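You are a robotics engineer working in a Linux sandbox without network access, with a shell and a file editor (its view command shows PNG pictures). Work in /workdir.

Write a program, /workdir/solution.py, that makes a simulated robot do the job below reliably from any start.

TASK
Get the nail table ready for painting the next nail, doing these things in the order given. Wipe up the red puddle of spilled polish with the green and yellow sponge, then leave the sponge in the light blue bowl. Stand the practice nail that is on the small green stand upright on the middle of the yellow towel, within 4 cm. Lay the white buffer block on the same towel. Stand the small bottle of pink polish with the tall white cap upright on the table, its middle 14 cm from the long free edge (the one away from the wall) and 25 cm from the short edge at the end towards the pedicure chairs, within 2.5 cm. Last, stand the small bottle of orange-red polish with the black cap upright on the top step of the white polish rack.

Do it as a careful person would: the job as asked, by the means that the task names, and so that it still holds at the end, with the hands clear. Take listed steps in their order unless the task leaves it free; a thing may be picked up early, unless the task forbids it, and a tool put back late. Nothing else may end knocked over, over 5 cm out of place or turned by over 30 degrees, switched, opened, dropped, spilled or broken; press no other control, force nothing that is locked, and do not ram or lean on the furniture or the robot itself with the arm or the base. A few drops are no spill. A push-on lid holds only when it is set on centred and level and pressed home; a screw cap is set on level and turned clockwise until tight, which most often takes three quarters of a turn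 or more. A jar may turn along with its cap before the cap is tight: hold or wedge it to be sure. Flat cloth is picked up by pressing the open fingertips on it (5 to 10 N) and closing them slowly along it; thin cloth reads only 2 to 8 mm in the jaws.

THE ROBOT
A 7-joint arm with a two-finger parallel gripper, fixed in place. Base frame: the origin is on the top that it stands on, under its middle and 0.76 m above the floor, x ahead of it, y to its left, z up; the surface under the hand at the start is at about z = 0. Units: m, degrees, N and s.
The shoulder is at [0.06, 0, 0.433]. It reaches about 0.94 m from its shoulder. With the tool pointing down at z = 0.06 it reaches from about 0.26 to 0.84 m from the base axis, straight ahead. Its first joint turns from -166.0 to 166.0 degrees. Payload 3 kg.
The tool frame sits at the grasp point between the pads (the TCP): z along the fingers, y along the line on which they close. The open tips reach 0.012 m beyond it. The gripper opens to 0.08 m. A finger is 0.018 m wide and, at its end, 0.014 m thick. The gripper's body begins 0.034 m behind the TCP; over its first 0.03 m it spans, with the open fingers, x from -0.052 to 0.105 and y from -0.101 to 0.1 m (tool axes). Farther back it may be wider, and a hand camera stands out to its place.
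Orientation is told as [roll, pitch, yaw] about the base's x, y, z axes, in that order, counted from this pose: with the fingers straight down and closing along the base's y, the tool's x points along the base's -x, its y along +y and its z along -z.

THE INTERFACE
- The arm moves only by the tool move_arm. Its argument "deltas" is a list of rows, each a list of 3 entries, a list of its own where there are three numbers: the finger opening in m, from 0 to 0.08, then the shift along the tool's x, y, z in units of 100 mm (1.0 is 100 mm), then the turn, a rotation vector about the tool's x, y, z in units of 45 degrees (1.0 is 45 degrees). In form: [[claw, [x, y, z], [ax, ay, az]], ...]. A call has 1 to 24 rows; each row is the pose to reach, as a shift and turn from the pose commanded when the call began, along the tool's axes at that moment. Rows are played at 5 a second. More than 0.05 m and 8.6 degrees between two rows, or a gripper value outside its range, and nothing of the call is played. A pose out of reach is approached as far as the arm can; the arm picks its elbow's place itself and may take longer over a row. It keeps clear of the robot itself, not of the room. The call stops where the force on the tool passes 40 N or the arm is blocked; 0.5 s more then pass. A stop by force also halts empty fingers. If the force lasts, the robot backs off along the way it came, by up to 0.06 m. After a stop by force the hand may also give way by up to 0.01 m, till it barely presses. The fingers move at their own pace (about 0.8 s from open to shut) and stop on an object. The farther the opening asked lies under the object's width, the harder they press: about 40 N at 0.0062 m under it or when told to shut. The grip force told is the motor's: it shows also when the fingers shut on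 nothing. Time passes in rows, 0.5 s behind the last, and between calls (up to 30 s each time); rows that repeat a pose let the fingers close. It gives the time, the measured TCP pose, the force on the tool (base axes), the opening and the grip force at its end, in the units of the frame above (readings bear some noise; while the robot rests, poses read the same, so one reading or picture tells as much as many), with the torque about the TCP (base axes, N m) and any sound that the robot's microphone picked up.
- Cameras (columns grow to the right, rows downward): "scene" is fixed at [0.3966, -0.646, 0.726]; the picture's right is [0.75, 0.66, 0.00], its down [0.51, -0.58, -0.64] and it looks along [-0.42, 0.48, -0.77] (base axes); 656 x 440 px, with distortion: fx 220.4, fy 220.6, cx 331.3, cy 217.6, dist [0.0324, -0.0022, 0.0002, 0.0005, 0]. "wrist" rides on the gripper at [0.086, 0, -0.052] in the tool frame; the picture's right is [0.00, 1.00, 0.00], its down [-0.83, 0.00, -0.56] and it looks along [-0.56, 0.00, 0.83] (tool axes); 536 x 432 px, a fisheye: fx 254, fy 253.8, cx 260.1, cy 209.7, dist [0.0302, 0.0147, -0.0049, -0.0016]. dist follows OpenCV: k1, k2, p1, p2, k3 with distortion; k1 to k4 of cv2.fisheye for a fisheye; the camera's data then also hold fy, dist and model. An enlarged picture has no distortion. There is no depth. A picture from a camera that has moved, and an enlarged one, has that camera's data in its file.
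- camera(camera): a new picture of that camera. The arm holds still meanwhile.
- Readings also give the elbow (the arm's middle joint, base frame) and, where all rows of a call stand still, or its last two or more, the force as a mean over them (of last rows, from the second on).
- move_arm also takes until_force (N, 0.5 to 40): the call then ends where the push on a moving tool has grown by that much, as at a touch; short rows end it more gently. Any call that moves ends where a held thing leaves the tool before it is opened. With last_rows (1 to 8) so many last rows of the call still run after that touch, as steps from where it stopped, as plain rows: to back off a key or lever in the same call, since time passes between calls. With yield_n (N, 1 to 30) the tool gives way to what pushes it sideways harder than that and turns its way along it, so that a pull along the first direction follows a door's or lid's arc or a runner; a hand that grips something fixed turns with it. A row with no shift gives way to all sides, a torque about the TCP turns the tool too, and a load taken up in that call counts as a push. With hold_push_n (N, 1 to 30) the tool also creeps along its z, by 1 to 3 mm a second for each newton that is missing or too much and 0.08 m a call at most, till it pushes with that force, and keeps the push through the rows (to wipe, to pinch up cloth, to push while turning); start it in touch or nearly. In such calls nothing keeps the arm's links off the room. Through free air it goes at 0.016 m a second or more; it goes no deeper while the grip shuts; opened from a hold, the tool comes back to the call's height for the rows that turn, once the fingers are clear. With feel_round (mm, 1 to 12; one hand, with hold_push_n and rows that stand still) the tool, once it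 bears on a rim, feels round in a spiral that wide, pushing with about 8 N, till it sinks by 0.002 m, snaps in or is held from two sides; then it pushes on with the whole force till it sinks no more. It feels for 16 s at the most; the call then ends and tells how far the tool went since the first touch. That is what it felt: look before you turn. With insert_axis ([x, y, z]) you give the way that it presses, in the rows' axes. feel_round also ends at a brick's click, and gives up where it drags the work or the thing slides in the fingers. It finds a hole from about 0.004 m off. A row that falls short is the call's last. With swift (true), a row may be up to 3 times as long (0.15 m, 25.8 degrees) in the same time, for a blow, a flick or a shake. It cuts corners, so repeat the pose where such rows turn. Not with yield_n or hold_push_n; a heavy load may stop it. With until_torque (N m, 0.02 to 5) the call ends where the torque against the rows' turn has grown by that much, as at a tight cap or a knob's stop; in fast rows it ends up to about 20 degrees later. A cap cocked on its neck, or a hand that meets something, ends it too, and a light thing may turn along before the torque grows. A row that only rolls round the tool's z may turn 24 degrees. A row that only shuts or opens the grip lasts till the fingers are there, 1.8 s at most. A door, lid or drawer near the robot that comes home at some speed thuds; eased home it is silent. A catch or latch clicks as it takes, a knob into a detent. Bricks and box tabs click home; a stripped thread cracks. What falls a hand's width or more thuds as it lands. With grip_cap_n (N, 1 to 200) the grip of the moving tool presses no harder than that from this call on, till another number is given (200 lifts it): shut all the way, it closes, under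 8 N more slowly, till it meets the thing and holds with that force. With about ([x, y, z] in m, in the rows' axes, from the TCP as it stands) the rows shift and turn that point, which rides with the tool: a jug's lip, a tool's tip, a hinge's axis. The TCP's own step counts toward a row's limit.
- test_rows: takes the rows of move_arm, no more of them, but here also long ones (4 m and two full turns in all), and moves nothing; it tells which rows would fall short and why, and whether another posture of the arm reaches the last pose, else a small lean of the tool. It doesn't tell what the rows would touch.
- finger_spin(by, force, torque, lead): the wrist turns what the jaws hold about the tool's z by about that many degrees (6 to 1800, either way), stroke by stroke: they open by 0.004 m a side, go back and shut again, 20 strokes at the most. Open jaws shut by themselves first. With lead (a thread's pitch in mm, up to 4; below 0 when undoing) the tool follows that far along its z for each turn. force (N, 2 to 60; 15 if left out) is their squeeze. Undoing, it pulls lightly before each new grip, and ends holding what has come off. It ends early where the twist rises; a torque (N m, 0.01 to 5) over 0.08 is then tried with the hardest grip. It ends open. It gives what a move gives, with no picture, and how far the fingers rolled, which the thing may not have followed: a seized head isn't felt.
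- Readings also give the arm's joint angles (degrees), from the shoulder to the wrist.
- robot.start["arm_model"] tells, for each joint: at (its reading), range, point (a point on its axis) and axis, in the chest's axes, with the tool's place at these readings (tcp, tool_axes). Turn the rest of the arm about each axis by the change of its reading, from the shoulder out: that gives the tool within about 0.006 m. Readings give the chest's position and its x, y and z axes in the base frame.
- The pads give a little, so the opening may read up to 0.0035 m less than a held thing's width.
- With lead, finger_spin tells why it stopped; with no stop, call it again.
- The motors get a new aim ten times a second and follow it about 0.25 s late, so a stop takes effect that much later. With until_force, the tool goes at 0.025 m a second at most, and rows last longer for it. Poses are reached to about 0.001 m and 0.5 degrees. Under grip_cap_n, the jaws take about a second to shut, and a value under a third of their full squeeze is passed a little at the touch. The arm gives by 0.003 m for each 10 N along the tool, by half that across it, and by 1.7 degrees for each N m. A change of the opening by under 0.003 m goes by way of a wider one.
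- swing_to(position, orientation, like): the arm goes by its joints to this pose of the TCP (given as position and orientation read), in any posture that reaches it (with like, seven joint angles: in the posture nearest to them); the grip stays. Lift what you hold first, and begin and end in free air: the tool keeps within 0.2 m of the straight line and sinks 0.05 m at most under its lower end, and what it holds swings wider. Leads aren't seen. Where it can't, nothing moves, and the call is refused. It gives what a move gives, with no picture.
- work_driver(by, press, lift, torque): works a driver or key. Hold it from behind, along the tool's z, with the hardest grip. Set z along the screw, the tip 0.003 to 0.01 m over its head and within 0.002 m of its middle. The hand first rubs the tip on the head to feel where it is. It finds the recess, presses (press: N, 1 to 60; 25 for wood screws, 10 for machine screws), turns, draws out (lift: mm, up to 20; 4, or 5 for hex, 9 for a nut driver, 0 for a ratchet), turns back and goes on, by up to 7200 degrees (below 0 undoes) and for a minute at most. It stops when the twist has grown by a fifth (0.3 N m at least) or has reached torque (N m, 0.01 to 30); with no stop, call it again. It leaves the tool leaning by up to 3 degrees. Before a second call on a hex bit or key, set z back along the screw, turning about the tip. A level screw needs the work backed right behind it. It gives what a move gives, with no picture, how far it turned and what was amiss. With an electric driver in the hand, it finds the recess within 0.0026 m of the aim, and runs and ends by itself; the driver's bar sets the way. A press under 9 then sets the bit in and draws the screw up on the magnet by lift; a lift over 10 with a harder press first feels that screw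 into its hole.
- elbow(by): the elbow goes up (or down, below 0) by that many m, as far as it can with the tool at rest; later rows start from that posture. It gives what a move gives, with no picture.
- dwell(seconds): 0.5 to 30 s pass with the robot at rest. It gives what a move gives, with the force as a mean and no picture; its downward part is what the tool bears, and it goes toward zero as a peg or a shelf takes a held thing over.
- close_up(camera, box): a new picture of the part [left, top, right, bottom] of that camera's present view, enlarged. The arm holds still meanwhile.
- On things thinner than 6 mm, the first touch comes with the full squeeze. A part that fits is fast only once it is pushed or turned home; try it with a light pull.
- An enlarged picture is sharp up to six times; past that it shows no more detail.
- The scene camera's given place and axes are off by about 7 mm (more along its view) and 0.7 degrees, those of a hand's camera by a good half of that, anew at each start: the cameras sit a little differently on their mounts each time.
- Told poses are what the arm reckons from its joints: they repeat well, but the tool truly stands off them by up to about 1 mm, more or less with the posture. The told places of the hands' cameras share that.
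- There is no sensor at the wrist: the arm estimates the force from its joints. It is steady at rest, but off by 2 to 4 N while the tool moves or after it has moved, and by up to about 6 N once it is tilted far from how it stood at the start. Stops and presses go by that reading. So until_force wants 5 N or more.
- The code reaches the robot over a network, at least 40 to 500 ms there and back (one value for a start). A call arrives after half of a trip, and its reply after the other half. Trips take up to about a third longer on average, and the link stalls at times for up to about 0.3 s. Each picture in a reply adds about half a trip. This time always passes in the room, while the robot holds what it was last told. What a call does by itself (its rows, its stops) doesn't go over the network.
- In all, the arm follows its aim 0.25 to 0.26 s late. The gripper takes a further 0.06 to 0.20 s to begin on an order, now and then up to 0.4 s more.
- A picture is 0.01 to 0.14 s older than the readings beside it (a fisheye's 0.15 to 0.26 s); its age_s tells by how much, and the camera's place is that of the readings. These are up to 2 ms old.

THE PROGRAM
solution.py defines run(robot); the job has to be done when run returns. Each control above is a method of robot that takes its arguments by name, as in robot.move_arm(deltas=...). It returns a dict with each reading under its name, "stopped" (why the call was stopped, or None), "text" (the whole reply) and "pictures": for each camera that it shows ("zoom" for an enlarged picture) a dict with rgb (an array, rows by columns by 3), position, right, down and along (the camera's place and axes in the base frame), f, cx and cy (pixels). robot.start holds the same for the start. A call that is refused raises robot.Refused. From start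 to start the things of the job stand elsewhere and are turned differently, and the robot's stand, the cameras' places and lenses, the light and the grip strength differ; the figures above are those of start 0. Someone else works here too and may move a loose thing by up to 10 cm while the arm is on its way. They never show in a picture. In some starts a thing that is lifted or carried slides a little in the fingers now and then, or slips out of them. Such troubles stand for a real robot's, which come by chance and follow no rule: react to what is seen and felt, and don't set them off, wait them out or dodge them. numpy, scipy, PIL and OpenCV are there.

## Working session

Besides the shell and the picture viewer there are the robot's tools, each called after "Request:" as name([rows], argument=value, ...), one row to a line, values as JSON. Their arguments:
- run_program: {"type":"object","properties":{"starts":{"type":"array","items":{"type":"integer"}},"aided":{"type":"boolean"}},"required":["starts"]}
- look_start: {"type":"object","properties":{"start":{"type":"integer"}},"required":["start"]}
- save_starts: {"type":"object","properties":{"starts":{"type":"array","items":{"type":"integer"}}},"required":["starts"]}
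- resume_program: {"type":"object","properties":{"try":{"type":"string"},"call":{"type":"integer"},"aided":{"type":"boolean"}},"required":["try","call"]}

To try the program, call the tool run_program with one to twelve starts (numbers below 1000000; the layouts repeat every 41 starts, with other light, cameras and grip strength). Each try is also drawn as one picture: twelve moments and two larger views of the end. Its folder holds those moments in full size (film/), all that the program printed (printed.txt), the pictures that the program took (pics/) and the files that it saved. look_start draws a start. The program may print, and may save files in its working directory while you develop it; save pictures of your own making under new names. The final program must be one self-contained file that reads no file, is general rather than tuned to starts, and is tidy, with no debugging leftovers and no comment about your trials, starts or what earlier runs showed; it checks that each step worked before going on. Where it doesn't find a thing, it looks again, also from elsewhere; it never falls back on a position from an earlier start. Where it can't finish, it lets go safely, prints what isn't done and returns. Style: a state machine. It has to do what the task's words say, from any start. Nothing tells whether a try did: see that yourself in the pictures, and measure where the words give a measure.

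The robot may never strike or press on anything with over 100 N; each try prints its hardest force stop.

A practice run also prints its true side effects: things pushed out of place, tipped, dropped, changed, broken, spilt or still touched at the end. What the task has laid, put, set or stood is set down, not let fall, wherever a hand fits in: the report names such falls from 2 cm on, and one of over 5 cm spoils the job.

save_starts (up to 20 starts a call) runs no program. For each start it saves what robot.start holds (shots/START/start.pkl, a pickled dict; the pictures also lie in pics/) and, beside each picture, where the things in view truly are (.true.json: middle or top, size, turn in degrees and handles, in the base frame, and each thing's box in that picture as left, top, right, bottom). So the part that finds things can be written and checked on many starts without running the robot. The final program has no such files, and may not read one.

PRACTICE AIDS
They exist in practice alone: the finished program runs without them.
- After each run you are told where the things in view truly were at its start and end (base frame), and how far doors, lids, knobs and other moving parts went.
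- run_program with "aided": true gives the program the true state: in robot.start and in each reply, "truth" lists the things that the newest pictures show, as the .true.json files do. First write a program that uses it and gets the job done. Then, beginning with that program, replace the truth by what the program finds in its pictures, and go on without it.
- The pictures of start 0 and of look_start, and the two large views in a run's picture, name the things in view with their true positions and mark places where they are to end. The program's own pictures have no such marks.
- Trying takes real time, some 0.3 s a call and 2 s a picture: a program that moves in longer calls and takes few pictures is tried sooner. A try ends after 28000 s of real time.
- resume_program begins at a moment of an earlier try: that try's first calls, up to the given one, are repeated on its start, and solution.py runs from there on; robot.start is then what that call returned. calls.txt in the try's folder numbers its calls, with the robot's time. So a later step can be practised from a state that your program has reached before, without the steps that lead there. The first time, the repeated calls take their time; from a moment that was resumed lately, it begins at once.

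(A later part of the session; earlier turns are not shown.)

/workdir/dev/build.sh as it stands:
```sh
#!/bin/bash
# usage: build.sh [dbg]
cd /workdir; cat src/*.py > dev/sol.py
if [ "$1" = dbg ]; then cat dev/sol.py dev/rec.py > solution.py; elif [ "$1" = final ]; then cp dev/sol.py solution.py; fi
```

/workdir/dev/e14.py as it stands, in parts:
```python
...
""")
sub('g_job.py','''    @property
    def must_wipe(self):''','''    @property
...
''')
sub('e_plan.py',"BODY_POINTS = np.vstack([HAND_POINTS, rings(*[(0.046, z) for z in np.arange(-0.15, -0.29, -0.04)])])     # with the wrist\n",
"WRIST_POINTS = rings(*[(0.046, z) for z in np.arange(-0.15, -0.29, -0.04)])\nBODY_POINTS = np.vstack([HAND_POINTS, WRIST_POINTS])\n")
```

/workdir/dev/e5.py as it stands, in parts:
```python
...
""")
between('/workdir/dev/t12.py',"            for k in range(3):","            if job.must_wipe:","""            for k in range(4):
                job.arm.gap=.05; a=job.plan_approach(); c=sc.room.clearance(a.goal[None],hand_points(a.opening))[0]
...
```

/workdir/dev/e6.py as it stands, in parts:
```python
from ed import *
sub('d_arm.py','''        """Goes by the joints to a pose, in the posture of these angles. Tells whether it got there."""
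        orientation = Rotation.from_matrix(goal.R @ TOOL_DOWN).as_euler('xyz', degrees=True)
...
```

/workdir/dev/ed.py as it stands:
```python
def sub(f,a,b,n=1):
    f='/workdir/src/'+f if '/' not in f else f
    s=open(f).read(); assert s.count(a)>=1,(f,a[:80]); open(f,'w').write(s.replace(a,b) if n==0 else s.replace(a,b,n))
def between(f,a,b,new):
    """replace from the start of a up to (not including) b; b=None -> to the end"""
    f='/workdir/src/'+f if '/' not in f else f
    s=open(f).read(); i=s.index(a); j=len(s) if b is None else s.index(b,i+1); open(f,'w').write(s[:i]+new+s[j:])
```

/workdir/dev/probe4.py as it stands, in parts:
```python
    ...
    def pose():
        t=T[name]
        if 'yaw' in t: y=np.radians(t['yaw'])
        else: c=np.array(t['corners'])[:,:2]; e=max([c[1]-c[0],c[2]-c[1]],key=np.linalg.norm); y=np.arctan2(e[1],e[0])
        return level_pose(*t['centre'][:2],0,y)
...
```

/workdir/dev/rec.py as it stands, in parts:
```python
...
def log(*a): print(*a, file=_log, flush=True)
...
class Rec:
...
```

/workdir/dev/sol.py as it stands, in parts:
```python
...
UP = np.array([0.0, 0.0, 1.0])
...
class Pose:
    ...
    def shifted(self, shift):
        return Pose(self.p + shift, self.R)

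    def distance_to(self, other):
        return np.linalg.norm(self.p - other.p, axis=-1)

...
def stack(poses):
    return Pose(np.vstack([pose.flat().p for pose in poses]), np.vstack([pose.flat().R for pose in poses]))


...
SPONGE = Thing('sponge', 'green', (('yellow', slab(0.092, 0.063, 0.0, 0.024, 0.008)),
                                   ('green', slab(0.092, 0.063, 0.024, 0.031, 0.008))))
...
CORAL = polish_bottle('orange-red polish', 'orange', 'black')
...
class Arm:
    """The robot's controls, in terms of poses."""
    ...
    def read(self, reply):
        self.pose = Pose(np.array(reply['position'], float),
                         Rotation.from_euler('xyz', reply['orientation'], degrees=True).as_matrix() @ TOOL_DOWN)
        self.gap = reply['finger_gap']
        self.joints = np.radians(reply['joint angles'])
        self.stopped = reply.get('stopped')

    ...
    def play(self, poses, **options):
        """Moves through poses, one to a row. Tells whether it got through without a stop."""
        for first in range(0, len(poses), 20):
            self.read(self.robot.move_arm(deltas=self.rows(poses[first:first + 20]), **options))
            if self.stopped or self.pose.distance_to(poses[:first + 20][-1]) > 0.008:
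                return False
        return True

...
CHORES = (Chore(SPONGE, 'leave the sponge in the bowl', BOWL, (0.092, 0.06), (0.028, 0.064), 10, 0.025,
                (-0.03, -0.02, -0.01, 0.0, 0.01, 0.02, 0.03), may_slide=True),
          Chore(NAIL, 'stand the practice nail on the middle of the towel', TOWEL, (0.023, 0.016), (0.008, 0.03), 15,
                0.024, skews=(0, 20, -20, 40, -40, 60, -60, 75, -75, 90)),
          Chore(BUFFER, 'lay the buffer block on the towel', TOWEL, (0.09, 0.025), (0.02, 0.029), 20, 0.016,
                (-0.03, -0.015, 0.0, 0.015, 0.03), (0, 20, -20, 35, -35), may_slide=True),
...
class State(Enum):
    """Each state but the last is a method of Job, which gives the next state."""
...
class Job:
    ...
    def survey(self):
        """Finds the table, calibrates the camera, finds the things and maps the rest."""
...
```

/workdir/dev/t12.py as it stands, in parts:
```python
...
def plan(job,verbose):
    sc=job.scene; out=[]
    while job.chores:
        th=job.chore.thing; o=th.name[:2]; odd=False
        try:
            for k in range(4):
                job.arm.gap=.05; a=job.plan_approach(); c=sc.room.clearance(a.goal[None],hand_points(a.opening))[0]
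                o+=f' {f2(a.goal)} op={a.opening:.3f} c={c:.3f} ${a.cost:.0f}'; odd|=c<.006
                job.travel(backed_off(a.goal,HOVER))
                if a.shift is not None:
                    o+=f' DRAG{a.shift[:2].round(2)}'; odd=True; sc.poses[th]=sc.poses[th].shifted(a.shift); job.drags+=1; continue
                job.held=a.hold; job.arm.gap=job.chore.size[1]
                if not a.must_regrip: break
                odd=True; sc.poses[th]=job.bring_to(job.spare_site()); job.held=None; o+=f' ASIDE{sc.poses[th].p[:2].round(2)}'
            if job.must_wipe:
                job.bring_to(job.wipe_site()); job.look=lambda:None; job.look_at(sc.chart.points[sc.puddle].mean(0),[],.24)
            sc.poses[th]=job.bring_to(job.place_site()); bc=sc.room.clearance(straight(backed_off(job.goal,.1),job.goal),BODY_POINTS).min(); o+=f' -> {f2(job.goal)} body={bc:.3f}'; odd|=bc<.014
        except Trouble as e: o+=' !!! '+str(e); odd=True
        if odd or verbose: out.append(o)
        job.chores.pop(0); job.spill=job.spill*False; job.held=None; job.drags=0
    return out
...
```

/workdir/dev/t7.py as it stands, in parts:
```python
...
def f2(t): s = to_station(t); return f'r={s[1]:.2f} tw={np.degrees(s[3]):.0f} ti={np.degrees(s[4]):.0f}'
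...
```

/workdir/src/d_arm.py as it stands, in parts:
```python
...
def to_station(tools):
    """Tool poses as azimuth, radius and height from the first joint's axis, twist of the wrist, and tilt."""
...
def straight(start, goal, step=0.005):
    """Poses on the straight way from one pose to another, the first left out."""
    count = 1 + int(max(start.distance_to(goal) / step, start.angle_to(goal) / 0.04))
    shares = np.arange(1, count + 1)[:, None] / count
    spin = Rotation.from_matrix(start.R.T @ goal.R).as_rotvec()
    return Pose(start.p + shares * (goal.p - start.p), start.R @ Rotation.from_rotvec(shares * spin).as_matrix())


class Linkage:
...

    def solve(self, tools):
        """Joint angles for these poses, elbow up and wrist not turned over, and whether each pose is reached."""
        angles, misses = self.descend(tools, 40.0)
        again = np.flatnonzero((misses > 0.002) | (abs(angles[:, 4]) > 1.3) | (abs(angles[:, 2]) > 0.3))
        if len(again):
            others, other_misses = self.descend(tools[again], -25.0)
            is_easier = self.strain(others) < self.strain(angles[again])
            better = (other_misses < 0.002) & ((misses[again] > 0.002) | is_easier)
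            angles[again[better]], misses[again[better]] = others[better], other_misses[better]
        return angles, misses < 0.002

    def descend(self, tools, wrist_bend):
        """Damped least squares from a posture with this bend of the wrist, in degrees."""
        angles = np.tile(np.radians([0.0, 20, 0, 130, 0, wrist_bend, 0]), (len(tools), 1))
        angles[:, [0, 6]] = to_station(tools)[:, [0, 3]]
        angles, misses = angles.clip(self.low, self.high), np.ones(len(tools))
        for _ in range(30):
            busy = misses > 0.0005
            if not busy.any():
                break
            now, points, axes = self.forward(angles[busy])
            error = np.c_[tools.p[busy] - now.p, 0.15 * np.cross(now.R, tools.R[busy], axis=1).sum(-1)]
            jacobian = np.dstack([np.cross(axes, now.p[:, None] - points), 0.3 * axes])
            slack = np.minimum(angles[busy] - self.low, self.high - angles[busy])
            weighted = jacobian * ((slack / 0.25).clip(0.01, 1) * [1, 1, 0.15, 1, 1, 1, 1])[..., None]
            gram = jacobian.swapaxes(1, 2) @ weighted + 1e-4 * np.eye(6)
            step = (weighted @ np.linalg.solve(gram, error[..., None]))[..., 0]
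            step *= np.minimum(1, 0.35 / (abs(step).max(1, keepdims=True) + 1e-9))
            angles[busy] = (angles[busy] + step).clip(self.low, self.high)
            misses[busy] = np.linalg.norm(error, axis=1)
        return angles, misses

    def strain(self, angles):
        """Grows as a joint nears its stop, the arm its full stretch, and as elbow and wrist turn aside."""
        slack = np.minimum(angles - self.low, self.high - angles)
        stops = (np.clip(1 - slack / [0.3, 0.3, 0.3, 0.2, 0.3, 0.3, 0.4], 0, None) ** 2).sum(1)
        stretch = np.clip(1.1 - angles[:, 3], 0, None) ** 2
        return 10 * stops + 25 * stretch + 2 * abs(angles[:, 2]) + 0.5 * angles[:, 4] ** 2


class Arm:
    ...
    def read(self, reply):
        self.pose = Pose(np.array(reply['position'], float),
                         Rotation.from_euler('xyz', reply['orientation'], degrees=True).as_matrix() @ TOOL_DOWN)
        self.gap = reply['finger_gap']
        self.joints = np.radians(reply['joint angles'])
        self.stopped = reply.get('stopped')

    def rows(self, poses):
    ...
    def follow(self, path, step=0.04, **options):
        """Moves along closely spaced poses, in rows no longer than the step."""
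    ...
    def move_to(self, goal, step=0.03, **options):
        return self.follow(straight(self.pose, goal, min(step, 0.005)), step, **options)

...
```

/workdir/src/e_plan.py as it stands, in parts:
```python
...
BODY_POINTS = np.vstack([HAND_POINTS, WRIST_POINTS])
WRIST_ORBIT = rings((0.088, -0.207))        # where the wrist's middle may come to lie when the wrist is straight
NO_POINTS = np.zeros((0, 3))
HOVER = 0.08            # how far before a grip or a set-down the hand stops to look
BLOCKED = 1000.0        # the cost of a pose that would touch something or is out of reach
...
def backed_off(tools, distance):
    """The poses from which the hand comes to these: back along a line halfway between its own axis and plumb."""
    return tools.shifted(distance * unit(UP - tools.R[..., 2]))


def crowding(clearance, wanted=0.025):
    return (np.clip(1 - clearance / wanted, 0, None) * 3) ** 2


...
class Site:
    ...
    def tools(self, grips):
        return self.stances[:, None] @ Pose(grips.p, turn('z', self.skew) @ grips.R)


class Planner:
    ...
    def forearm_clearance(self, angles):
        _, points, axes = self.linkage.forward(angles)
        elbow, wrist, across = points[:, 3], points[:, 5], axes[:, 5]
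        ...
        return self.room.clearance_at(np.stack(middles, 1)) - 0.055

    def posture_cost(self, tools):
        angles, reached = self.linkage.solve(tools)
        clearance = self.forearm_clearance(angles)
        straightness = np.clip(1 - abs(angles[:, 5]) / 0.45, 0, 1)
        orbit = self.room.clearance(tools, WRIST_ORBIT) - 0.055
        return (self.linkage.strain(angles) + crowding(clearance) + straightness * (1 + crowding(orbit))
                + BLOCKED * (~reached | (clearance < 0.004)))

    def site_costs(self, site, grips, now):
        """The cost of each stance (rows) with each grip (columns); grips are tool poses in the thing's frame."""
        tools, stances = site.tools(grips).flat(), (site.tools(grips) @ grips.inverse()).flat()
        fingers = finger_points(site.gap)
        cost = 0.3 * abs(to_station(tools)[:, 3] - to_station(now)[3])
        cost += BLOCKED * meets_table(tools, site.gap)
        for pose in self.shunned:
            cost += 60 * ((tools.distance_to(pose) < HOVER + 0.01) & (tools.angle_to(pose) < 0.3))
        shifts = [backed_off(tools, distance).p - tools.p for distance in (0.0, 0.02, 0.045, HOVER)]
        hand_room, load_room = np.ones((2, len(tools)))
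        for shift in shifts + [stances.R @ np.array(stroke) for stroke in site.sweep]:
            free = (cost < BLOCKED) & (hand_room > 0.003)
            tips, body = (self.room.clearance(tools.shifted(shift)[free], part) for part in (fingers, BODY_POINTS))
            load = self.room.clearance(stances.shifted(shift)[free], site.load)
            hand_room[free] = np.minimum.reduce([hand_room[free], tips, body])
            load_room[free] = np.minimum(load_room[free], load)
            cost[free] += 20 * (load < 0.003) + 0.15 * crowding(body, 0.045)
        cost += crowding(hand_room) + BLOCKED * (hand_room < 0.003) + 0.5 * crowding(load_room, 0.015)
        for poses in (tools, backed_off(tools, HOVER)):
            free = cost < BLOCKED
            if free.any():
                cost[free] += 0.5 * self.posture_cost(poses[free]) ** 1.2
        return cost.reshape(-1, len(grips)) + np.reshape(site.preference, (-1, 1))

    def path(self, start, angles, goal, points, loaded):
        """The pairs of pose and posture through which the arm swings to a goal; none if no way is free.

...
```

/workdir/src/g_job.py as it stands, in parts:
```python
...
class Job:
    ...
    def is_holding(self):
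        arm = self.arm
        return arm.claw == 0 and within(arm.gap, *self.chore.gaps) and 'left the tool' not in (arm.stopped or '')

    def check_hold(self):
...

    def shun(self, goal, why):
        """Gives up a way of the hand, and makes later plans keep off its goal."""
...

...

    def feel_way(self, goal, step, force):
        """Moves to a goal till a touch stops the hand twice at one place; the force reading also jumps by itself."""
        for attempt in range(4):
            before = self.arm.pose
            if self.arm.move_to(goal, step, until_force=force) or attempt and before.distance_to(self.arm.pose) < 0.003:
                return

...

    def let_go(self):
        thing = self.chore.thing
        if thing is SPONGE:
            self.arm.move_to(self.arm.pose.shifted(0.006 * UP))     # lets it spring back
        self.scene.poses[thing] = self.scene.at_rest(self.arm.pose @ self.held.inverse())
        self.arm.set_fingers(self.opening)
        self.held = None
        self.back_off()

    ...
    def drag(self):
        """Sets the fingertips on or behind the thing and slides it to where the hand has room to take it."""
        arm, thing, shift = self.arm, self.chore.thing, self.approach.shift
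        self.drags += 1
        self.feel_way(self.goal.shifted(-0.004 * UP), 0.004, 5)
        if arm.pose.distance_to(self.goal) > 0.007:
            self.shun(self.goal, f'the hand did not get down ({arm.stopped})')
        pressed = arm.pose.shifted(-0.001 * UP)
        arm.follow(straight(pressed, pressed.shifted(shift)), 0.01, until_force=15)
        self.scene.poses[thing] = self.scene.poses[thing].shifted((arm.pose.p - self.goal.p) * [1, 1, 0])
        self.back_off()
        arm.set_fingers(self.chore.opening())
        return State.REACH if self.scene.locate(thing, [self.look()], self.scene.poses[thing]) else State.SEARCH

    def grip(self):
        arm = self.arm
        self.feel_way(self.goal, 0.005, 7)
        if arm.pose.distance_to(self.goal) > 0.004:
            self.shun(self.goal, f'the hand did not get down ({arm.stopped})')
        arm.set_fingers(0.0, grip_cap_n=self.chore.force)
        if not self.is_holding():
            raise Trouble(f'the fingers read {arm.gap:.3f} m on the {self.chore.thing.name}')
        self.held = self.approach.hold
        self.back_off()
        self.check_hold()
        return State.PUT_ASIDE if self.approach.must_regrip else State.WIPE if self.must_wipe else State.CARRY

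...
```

```bash
cd /workdir/dev; cat > e15.py <<'E'
from ed import *
between('d_arm.py',"    def solve(self, tools):","        for _ in range(30):",'''    def solve(self, tools):
        """Joint angles for these poses, elbow up and wrist not turned over, and whether each pose is reached."""
        seeds = np.tile(np.radians([0.0, 20, 0, 130, 0, 40, 0]), (len(tools), 1))
        seeds[:, [0, 6]] = to_station(tools)[:, [0, 3]]
        angles, reached = self.continue_to(tools, seeds)
        again = np.flatnonzero(~reached | (abs(angles[:, 4]) > 1.3) | (abs(angles[:, 2]) > 0.3))
        if len(again):
            seeds[:, 5] = np.radians(-25)
            others, others_reached = self.continue_to(tools[again], seeds[again])
            better = others_reached & (~reached[again] | (self.strain(others) < self.strain(angles[again])))
            angles[again[better]], reached[again[better]] = others[better], True
        return angles, reached

    def continue_to(self, tools, angles):
        """The same for an arm that comes from these angles, by damped least squares."""
        angles, misses = angles.clip(self.low, self.high), np.ones(len(tools))
''')
sub('d_arm.py',"        return angles, misses\n","        return angles, misses < 0.002\n")
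between('e_plan.py',"    def posture_cost(self, tools):","    def site_costs",'''    def posture_cost(self, tools, angles, reached):
        clearance = self.forearm_clearance(angles)
        straightness = np.clip(1 - abs(angles[:, 5]) / 0.45, 0, 1)
        may_swing = straightness * np.clip(abs(angles[:, 4]) / 0.7, 0, 1)
        orbit = self.room.clearance(tools, WRIST_ORBIT) - 0.055
        cost = self.linkage.strain(angles) + crowding(clearance) + straightness + may_swing * (2 + crowding(orbit))
        return 0.5 * cost ** 1.2 + BLOCKED * (~reached | (clearance < 0.004))

''')
between('e_plan.py',"        for poses in (tools, backed_off(tools, HOVER)):","        return cost.reshape",'''        free = cost < BLOCKED
        if free.any():
            hovers = backed_off(tools[free], HOVER)
            angles, reached = self.linkage.solve(hovers)
            cost[free] += self.posture_cost(hovers, angles, reached)
            cost[free] += self.posture_cost(tools[free], *self.linkage.continue_to(tools[free], angles))
''')
sub('e_plan.py',"# where the wrist's middle may come to lie when the wrist is straight","# where the wrist's middle may swing to when the wrist is straight")
sub('d_arm.py',"""        self.stopped = reply.get('stopped')
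""","""        self.stopped = reply.get('stopped') or ''
""")
sub('g_job.py',"'left the tool' not in (arm.stopped or '')","'left the tool' not in arm.stopped")
between('g_job.py',"    def feel_way(self, goal, step, force):","    def let_go",'''    def feel_way(self, way, step, force):
        """Follows a way down till a touch stops the hand. Tells whether it got to the end without one."""
        got_through = self.arm.follow(way, step, until_force=force)
        self.check_hold()
        if 'something outside' in self.arm.stopped:
            self.shun(self.goal, self.arm.stopped)
        return got_through

    def feel_down_to(self, goal, step, force):
        """Moves to a goal till a touch stops the hand twice at one place; the force reading also jumps by itself."""
        for attempt in range(4):
            before = self.arm.pose
            if self.feel_way(straight(before, goal, step), step, force):
                return
            if attempt and before.distance_to(self.arm.pose) < 0.003:
                return

    def touch_down(self):
        """Lowers the hand to the goal, and on till what it holds is felt to rest."""
        arm, goal = self.arm, self.goal
        above, below = goal.shifted(0.012 * UP), goal.shifted(-0.012 * UP)
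        if arm.move_to(backed_off(goal, 0.03), 0.02):
            self.feel_way(stack([straight(arm.pose, above), straight(above, below, 0.002)]), 0.004, 5)
            if arm.pose.p[2] > goal.p[2] + 0.003:
                self.feel_way(straight(arm.pose, below, 0.003), 0.003, 5)
        self.check_hold()
        if arm.pose.p[2] > goal.p[2] + (0.022 if arm.stopped else 0.003):
            self.shun(goal, f'the hand did not get down ({arm.stopped})')

''')
sub('g_job.py',"self.feel_way(self.goal.shifted(-0.004 * UP), 0.004, 5)","self.feel_down_to(self.goal.shifted(-0.004 * UP), 0.004, 5)")
sub('g_job.py',"self.feel_way(self.goal, 0.005, 7)","self.feel_down_to(self.goal, 0.005, 7)")
sub('/workdir/dev/t12.py',"o+=f' -> {f2(job.goal)} body={bc:.3f}'; odd|=bc<.014",
"q=job.linkage.continue_to(job.goal[None],job.arm.joints[None])[0]; fc=job.planner.forearm_clearance(q)[0]; o+=f' -> {f2(job.goal)} body={bc:.3f} fore={fc:.3f} q56={np.degrees(job.arm.joints[4:6]).round()}{np.degrees(q[0,4:6]).round()}'; odd|=(bc<.014 and th is not CORAL) or fc<.02")
E
python e15.py; cd ..; dev/build.sh dbg; (python dev/t12.py $(seq 0 2 40) > /tmp/a.txt & python dev/t12.py $(seq 1 2 39) > /tmp/b.txt; wait); cat /tmp/a.txt /tmp/b.txt | sort -n | cut -c1-330
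```

```text
5 8s sp r=0.22 tw=11 ti=25 op=0.000 c=0.033 $36 DRAG[ 0.04 -0.08] r=0.33 tw=-65 ti=0 op=0.080 c=0.029 $2 -> r=0.51 tw=-27 ti=0 body=0.024 fore=0.025 q56=[ 0. 18.][ 0. 10.]
7 7s sp r=0.24 tw=-81 ti=20 op=0.080 c=0.028 $19 -> r=0.30 tw=69 ti=20 body=0.016 fore=0.017 q56=[49. 23.][71. 15.]
9 6s sp r=0.34 tw=-21 ti=20 op=0.080 c=0.004 $11 -> r=0.35 tw=52 ti=20 body=0.016 fore=0.025 q56=[30. 28.][43. 18.]
13 7s sp r=0.32 tw=-11 ti=0 op=0.080 c=0.004 $15 -> r=0.29 tw=21 ti=0 body=0.024 fore=0.025 q56=[ 0. -5.][  0. -20.]
14 6s bu r=0.21 tw=9 ti=20 op=0.045 c=0.004 $19 -> r=0.44 tw=14 ti=20 body=0.037 fore=0.025 q56=[ 6. 39.][ 7. 30.]
15 7s sp r=0.18 tw=-0 ti=35 op=0.000 c=0.026 $38 DRAG[-0.04 -0.08] r=0.25 tw=25 ti=20 op=0.080 c=0.045 $3 -> r=0.48 tw=61 ti=20 body=0.016 fore=0.025 q56=[26. 37.][31. 29.]
16 9s bu r=0.24 tw=10 ti=35 op=0.000 c=0.011 $68 DRAG[-0.03  0.02] r=0.31 tw=-5 ti=40 op=0.063 c=0.019 $24 -> r=0.69 tw=-104 ti=40 body=0.037 fore=0.025 q56=[-49.  47.][-50.  44.]
17 7s sp r=0.36 tw=8 ti=20 op=0.080 c=0.004 $10 -> r=0.28 tw=1 ti=20 body=0.016 fore=0.025 q56=[ 1. 27.][ 1. 13.] | pr r=0.44 tw=-30 ti=30 op=0.046 c=0.004 $19 -> r=0.84 tw=-175 ti=30 body=0.062 fore=0.020 q56=[-5. 12.][-4. 21.]
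20 6s sp r=0.22 tw=-5 ti=20 op=0.080 c=0.022 $4 -> r=0.29 tw=49 ti=20 body=0.016 fore=0.019 q56=[34. 25.][53. 14.]
21 8s sp r=0.36 tw=-25 ti=12 op=0.000 c=0.024 $38 DRAG[-0.03  0.01] r=0.32 tw=96 ti=0 op=0.080 c=0.024 $3 -> r=0.31 tw=-52 ti=0 body=0.024 fore=0.025 q56=[ 0. -2.][  0. -16.]
22 7s sp r=0.22 tw=15 ti=25 op=0.000 c=0.033 $37 DRAG[ 0.03 -0.08] r=0.32 tw=95 ti=0 op=0.080 c=0.029 $2 -> r=0.50 tw=-25 ti=0 body=0.024 fore=0.025 q56=[ 0. 18.][ 0. 10.]
24 7s sp r=0.17 tw=-178 ti=-35 op=0.000 c=0.023 $52 DRAG[ 0.01 -0.03] r=0.21 tw=44 ti=20 op=0.080 c=0.004 $16 -> r=0.39 tw=56 ti=20 body=0.016 fore=0.025 q56=[29. 30.][39. 21.]
25 7s sp r=0.17 tw=-176 ti=-35 op=0.000 c=0.027 $42 DRAG[ 0.03 -0.13] r=0.31 tw=-76 ti=0 op=0.080 c=0.027 $3 -> r=0.51 tw=-42 ti=0 body=0.024 fore=0.025 q56=[ 0. 19.][ 0. 11.]
26 6s bu r=0.27 tw=65 ti=20 op=0.045 c=0.004 $16 -> r=0.80 tw=-158 ti=20 body=0.034 fore=0.025 q56=[-13.  24.][-12.  26.]
27 9s sp r=0.39 tw=-26 ti=-12 op=0.000 c=0.017 $39 DRAG[-0.05  0.03] r=0.33 tw=-79 ti=0 op=0.080 c=0.024 $2 -> r=0.32 tw=48 ti=0 body=0.024 fore=0.025 q56=[ 0. -1.][  0. -15.]
29 8s sp r=0.19 tw=20 ti=35 op=0.000 c=0.027 $47 DRAG[ 0.02 -0.03] r=0.24 tw=-60 ti=20 op=0.080 c=0.008 $12 -> r=0.38 tw=-16 ti=20 body=0.016 fore=0.025 q56=[-8. 36.][-10.  25.]
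30 8s sp r=0.34 tw=112 ti=10 op=0.080 c=0.004 $26 -> r=0.32 tw=-177 ti=10 body=0.020 fore=0.025 q56=[ -2. -20.][ -3. -32.]
33 8s sp r=0.17 tw=11 ti=35 op=0.000 c=0.020 $49 DRAG[ 0.05 -0.03] r=0.23 tw=-35 ti=20 op=0.080 c=0.004 $13 -> r=0.34 tw=47 ti=20 body=0.016 fore=0.025 q56=[27. 29.][39. 18.]
34 7s pr r=0.48 tw=-4 ti=-20 op=0.036 c=0.004 $14 -> r=0.81 tw=-6 ti=-20 body=0.066 fore=0.025 q56=[ 4. 24.][ 3. 27.]
37 9s sp r=0.21 tw=27 ti=35 op=0.000 c=0.036 $38 DRAG[0.08 0.03] r=0.31 tw=89 ti=0 op=0.080 c=0.032 $3 -> r=0.31 tw=40 ti=0 body=0.024 fore=0.025 q56=[ 0. -2.][  0. -16.]
```

```bash
cd /workdir; grep -l 'left the fingers' runs/*/printed.txt; for f in $(grep -l 'left the fingers' runs/02*/printed.txt | xargs -n1 dirname); do echo "== $f"; grep -B7 -A3 '!!!.*left the fingers' $f/log.txt | sed 's/move_//; s/ cpu=.*//; s/  */ /g; s/; the commanded.*//; s/q=\[[^]]*\]//' | cut -c1-190; done; echo; grep -c inhand runs/02[467]*/log.txt | tr '\n' ' ' | sed 's/runs.//g; s/.log.txt//g'
```

```text
runs/012_start17/printed.txt
runs/012_start35/printed.txt
runs/022_start57/printed.txt
runs/024_start53/printed.txt
runs/026_start148/printed.txt
runs/026_start64/printed.txt
== runs/022_start57
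 find pink polish n=1 score=0.93 [0.201 0.101 0. ] yaw=103 up=1.00 err [0.7 1.1] tyaw=-90
GRIP [pink polish]
 124 9 t=188 p=[0.2007 0.1009 0.0579] F=[-1.3 1.7 1.1] gap=0.0417  {'until_force': 7} 
 125 2 t=190 p=[0.2006 0.101 0.058 ] F=[-0.3 1.9 0.6] gap=0.0210  {'grip_cap_n': 20} 
 inhand [-21. 0. 26. 2.]
 126 5 t=192 p=[0.2268 0.0926 0.1336] F=[-0.2 0.5 -1.7] gap=0.0000  stopped in row 5: the held thing left the tool
 truth: pink polish [0.2 0.101 0.025] -> [0.211 0.1 0.025] tilt 0
!!! Trouble('the pink polish has left the fingers')
RECOVER [pink polish]
 127 2 t=194 p=[0.2268 0.0926 0.1335] F=[-0.4 0.5 -1. ] gap=0.0417  
 128 2 t=195 p=[0.2355 0.0901 0.1582] F=[-0.3 0.6 1.4] gap=0.0417  
== runs/024_start53
 95 camera
 find pink polish n=1 score=0.92 [0.199 0.301 0. ] yaw=163 up=1.00 err [-0.8 0.6] tyaw=-90
GRIP [pink polish]
 96 9 t=163 p=[0.199 0.3008 0.0586] F=[ 0. -0.7 -0.1] gap=0.0418  {'until_force': 7} 
 97 2 t=165 p=[0.1991 0.3008 0.0586] F=[ 0.1 -0.5 0. ] gap=0.0211  {'grip_cap_n': 20} 
 inhand [-5. -0. 33. 2.]
 98 5 t=167 p=[0.2002 0.308 0.1382] F=[ 0.6 0.3 -0.6] gap=0.0000  stopped in row 5: the held thing left the tool
!!! Trouble('the pink polish has left the fingers')
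RECOVER [pink polish]
 99 2 t=168 p=[0.2005 0.3073 0.1383] F=[ 0.7 -0.3 -1.6] gap=0.0418  
 100 2 t=169 p=[0.2016 0.3096 0.1599] F=[ 0.1 -0.5 -1.3] gap=0.0418  
== runs/026_start148
 find orange-red polish n=1 score=0.88 [0.262 0.029 0. ] yaw=180 up=1.00 err [ 2.3 -0.6] tyaw=-70
GRIP [orange-red polish]
 134 9 t=213 p=[0.2629 0.0294 0.0588] F=[0.7 1. 2.6] gap=0.0420  {'until_force': 7} 
 135 2 t=214 p=[0.2632 0.0295 0.0588] F=[0.2 0.4 3.6] gap=0.0210  {'grip_cap_n': 20} 
 inhand [14. -0. 31. 1.]
 136 5 t=216 p=[0.2835 0.0336 0.1354] F=[-0.6 0.8 0. ] gap=0.0000  stopped in row 5: the held thing left the tool
 truth: coral polish [0.26 0.029 0.025] -> [0.268 0.031 0.025] tilt 0
!!! Trouble('the orange-red polish has left the fingers')
RECOVER [orange-red polish]
 137 2 t=218 p=[0.2835 0.0336 0.1354] F=[-0.2 0.5 0.4] gap=0.0423  
 138 2 t=219 p=[0.2894 0.0341 0.1599] F=[-0.2 1.9 -0.1] gap=0.0423  
== runs/026_start64
!!! Trouble('the hand did not get there (the held thing left the tool
RECOVER [practice nail]
 71 1 t=123 p=[0.3223 0.6094 0.2902] F=[-0.7 0.4 -1.3] gap=0.0000  
CARRY [practice nail]
 chosen p=[0.289 0.787 0.029] az=74 r=0.82 tw=-156 tilt=30 clear [0.0709]
 path n=1 top=0.11 cost=4.7
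 72 swing 0 t=125 p=[0.2755 0.7715 0.1059] F=[ 1.2 -1.2 1.4] gap=0.0000  
!!! Trouble('the practice nail has left the fingers')
RECOVER [practice nail]
 73 2 t=127 p=[0.2752 0.7718 0.1061] F=[ 1.3 -1.4 0.6] gap=0.0419  
 74 3 t=128 p=[0.2659 0.7612 0.1586] F=[ 0.9 -0.4 0.4] gap=0.0419  

024_start107:12 024_start42:10 024_start43:9 024_start48:11 024_start49:9 024_start51:9 024_start52:11 024_start53:10 024_start54:11 024_start63:11 024_start67:14 024_start98:18 026_start108:11 026_start139:13 026_start148:13 026_start59:9 026_start60:9 026_start64:12 026_start69:9 026_start71:10 026_start72:7 026_start73:8 026_start75:9 026_start95:11 027_start150:12 027_start158:12 027_start159:9 027_start161:11 027_start162:9 027_start163:10 027_start176:9 027_start181:11 027_start184:10 027_start194:10 027_start196:9 027_start198:8 
```

```bash
cd /workdir; python - <<'E'
import glob,re
for f in sorted(glob.glob('runs/02[24567]_start*/log.txt')):
    cur=None;seq=[];st=None
    def flush():
        if len(seq)>1 and cur!='sponge': print(f[5:-8],cur,' '.join(seq))
        elif cur=='sponge' and len([s for s in seq if not s.startswith(('WIPE','SET'))])>2: print(f[5:-8],cur,' '.join(seq))
    for l in open(f):
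        m=re.match(r'([A-Z_]+) \[(.*)\]',l)
        if m:
            st=m[1]
            if st=='GRIP': flush(); cur=m[2]; seq=[]
        if 'inhand' in l: seq.append(st[:4]+re.sub(r'\s+',',',l.split('inhand')[1].strip().replace('.','').replace('[ ','[')))
    flush()
E
```

```text
022_start46 None DRAG[-32,-1,50,0] DRAG[-24,-2,17,0] DRAG[-9,-7,15,0]
022_start56 None DRAG[-6,-10,23,0] DRAG[7,-6,19,0] DRAG[-26,-1,53,0] DRAG[-12,-1,18,0] DRAG[1,6,19,0] DRAG[-34,5,48,0] DRAG[-21,5,14,0] DRAG[-6,9,12,0]
022_start56 practice nail GRIP[-0,0,11,0] CARR[-1,1,12,5]
022_start57 practice nail GRIP[-0,0,11,0] CARR[-0,1,11,5] CARR[0,2,11,8] DRAG[-25,1,51,0] DRAG[-14,0,23,0] DRAG[-18,1,21,0] DRAG[-22,-15,53,0] DRAG[-13,-15,25,0]
022_start62 None DRAG[-7,6,58,0] DRAG[-4,7,28,0] DRAG[-4,4,26,0]
022_start65 None DRAG[-27,0,53,0] DRAG[-18,0,23,0] DRAG[-1,-2,18,0]
022_start66 None DRAG[-1,-0,33,0] DRAG[0,-7,28,0] DRAG[-21,-32,20,0] DRAG[-10,-26,15,0]
022_start74 None DRAG[-36,-7,47,0] DRAG[-21,-7,15,0] DRAG[-17,-15,8,0]
022_start74 sponge GRIP[23,-0,24,0] GRIP[20,-0,27,0] PUT_[22,0,24,0]
022_start78 None DRAG[-34,5,47,0] DRAG[-24,5,19,0] DRAG[-13,-3,13,0]
024_start107 None DRAG[36,3,46,0] DRAG[26,3,17,0] DRAG[5,-1,18,0] DRAG[36,3,47,0] DRAG[26,2,17,0] DRAG[3,3,19,0] DRAG[35,3,47,0] DRAG[26,3,17,0] DRAG[6,-1,18,0] DRAG[36,3,46,0] DRAG[23,4,15,0] DRAG[5,4,18,0]
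024_start42 practice nail GRIP[2,0,11,0] SET_[2,1,10,5]
024_start48 None DRAG[-12,15,24,0] DRAG[-10,9,20,0]
024_start52 practice nail GRIP[-4,-0,11,0] CARR[-3,-0,12,4]
024_start54 practice nail GRIP[6,-0,10,0] CARR[6,-1,10,3]
024_start63 None DRAG[-32,-2,49,0] DRAG[-26,-4,18,0] DRAG[-8,-4,16,0]
024_start67 practice nail GRIP[-2,-1,10,0] SET_[-2,1,9,4] DRAG[-20,-1,53,0] DRAG[-14,-1,24,0]
024_start98 practice nail GRIP[0,-0,11,0] DRAG[-14,-30,24,0] DRAG[-13,-27,25,0] DRAG[-26,1,49,0] DRAG[-18,2,22,0] DRAG[-27,1,50,0] DRAG[-17,1,22,0] DRAG[-19,-13,54,0] DRAG[-11,-13,26,0] DRAG[-20,14,21,0]
026_start108 practice nail GRIP[-3,0,10,0] DRAG[-14,-1,23,0] DRAG[-16,-6,23,0]
026_start139 practice nail GRIP[1,-0,10,0] DRAG[-15,-2,23,0] DRAG[-11,-5,27,0] REAC[-41,-14,38,0] DRAG[-26,-16,-5,0] DRAG[-27,13,-6,0]
026_start148 None DRAG[-24,-3,16,0] DRAG[-19,-3,18,0]
026_start148 buffer block GRIP[1,-0,4,0] GRIP[1,-0,23,1]
026_start64 practice nail GRIP[-6,-0,10,0] CARR[-12,-0,20,1]
026_start71 orange-red polish GRIP[15,-1,30,1] SET_[15,1,29,1]
027_start150 None DRAG[22,4,23,0] DRAG[18,0,21,0]
027_start158 practice nail GRIP[2,-0,10,0] SET_[2,0,10,3]
027_start163 buffer block GRIP[-5,-1,3,0] CARR[-5,-1,18,1]
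027_start184 practice nail GRIP[-4,0,11,0] SET_[-4,-0,11,3]
027_start196 practice nail GRIP[4,0,11,0] CARR[4,0,10,3]
```

```bash
cd /workdir/dev; cat > e16.py <<'E'
from ed import *
sub('g_job.py',"if arm.move_to(backed_off(goal, 0.03), 0.02):","if arm.move_to(backed_off(goal, 0.036), 0.02):")
sub('g_job.py',"(0.022 if arm.stopped else 0.003)","(0.028 if arm.stopped else 0.003)")
E
python e16.py; cat > sab.py <<'E'


# ======== practice: let each thing fall once on the way, to exercise the recovery ========
SAB = SABLIST
SETBACKS = 3
_swing = Arm.swing; _job = None; _todo = set(SAB); _count = {}
def _sab(self, goal, angles):
    j = _job; th = j.load
    if th in _todo and j.approach is not None and not (th is SPONGE and j.wipes == 0 and SPONGE_AFTER_WIPE):
        _count[th] = _count.get(th, 0) + 1
        if _count[th] >= 2 or goal.distance_to(backed_off(j.goal, HOVER)) < 0.01:
            _todo.discard(th); log('SABOTAGE', th.name, self.pose.p)
            way = (goal.p - self.pose.p) * [1, 1, 0]; way = way / max(np.linalg.norm(way), 1e-6) * min(np.linalg.norm(way) / 6, 0.025)
            rows = self.rows(stack([self.pose.shifted(k * way) for k in range(1, 7)]))
            for r in rows[1:]: r[0] = min(0.08, self.gap + 0.03)
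            self.read(self.robot.move_arm(deltas=rows)); self.play(stack([self.pose] * 3)); return False
    return _swing(self, goal, angles)
Arm.swing = _sab
SPONGE_AFTER_WIPE = False
def run(robot):
    global _log, _job
    _log = open('log.txt', 'w')
    _job = job = Job(Rec(robot, open('rec.pkl', 'wb')))
    try:
        job.survey()
        if SPONGE not in SAB: job.spill = job.spill * False
        job.review = lambda: State.DONE
        job.survey = lambda: State.REACH
        for chore in CHORES:
            if chore.thing in SAB:
                job.chores = [chore]; job.setbacks = 0; job.run(); job.spill = job.spill * False
    except (Exception, SystemExit): log(traceback.format_exc()); print('CRASH')
E
cd ..; cat >> dev/build.sh <<'E'
if [ "$1" = sab ]; then cat dev/sol.py dev/rec.py dev/sab.py | sed "s/SABLIST/[$2]/" > solution.py; fi
E
dev/build.sh sab "NAIL, BUFFER, PINK, CORAL"; python -c "import solution"
```

```text
(no output)
```

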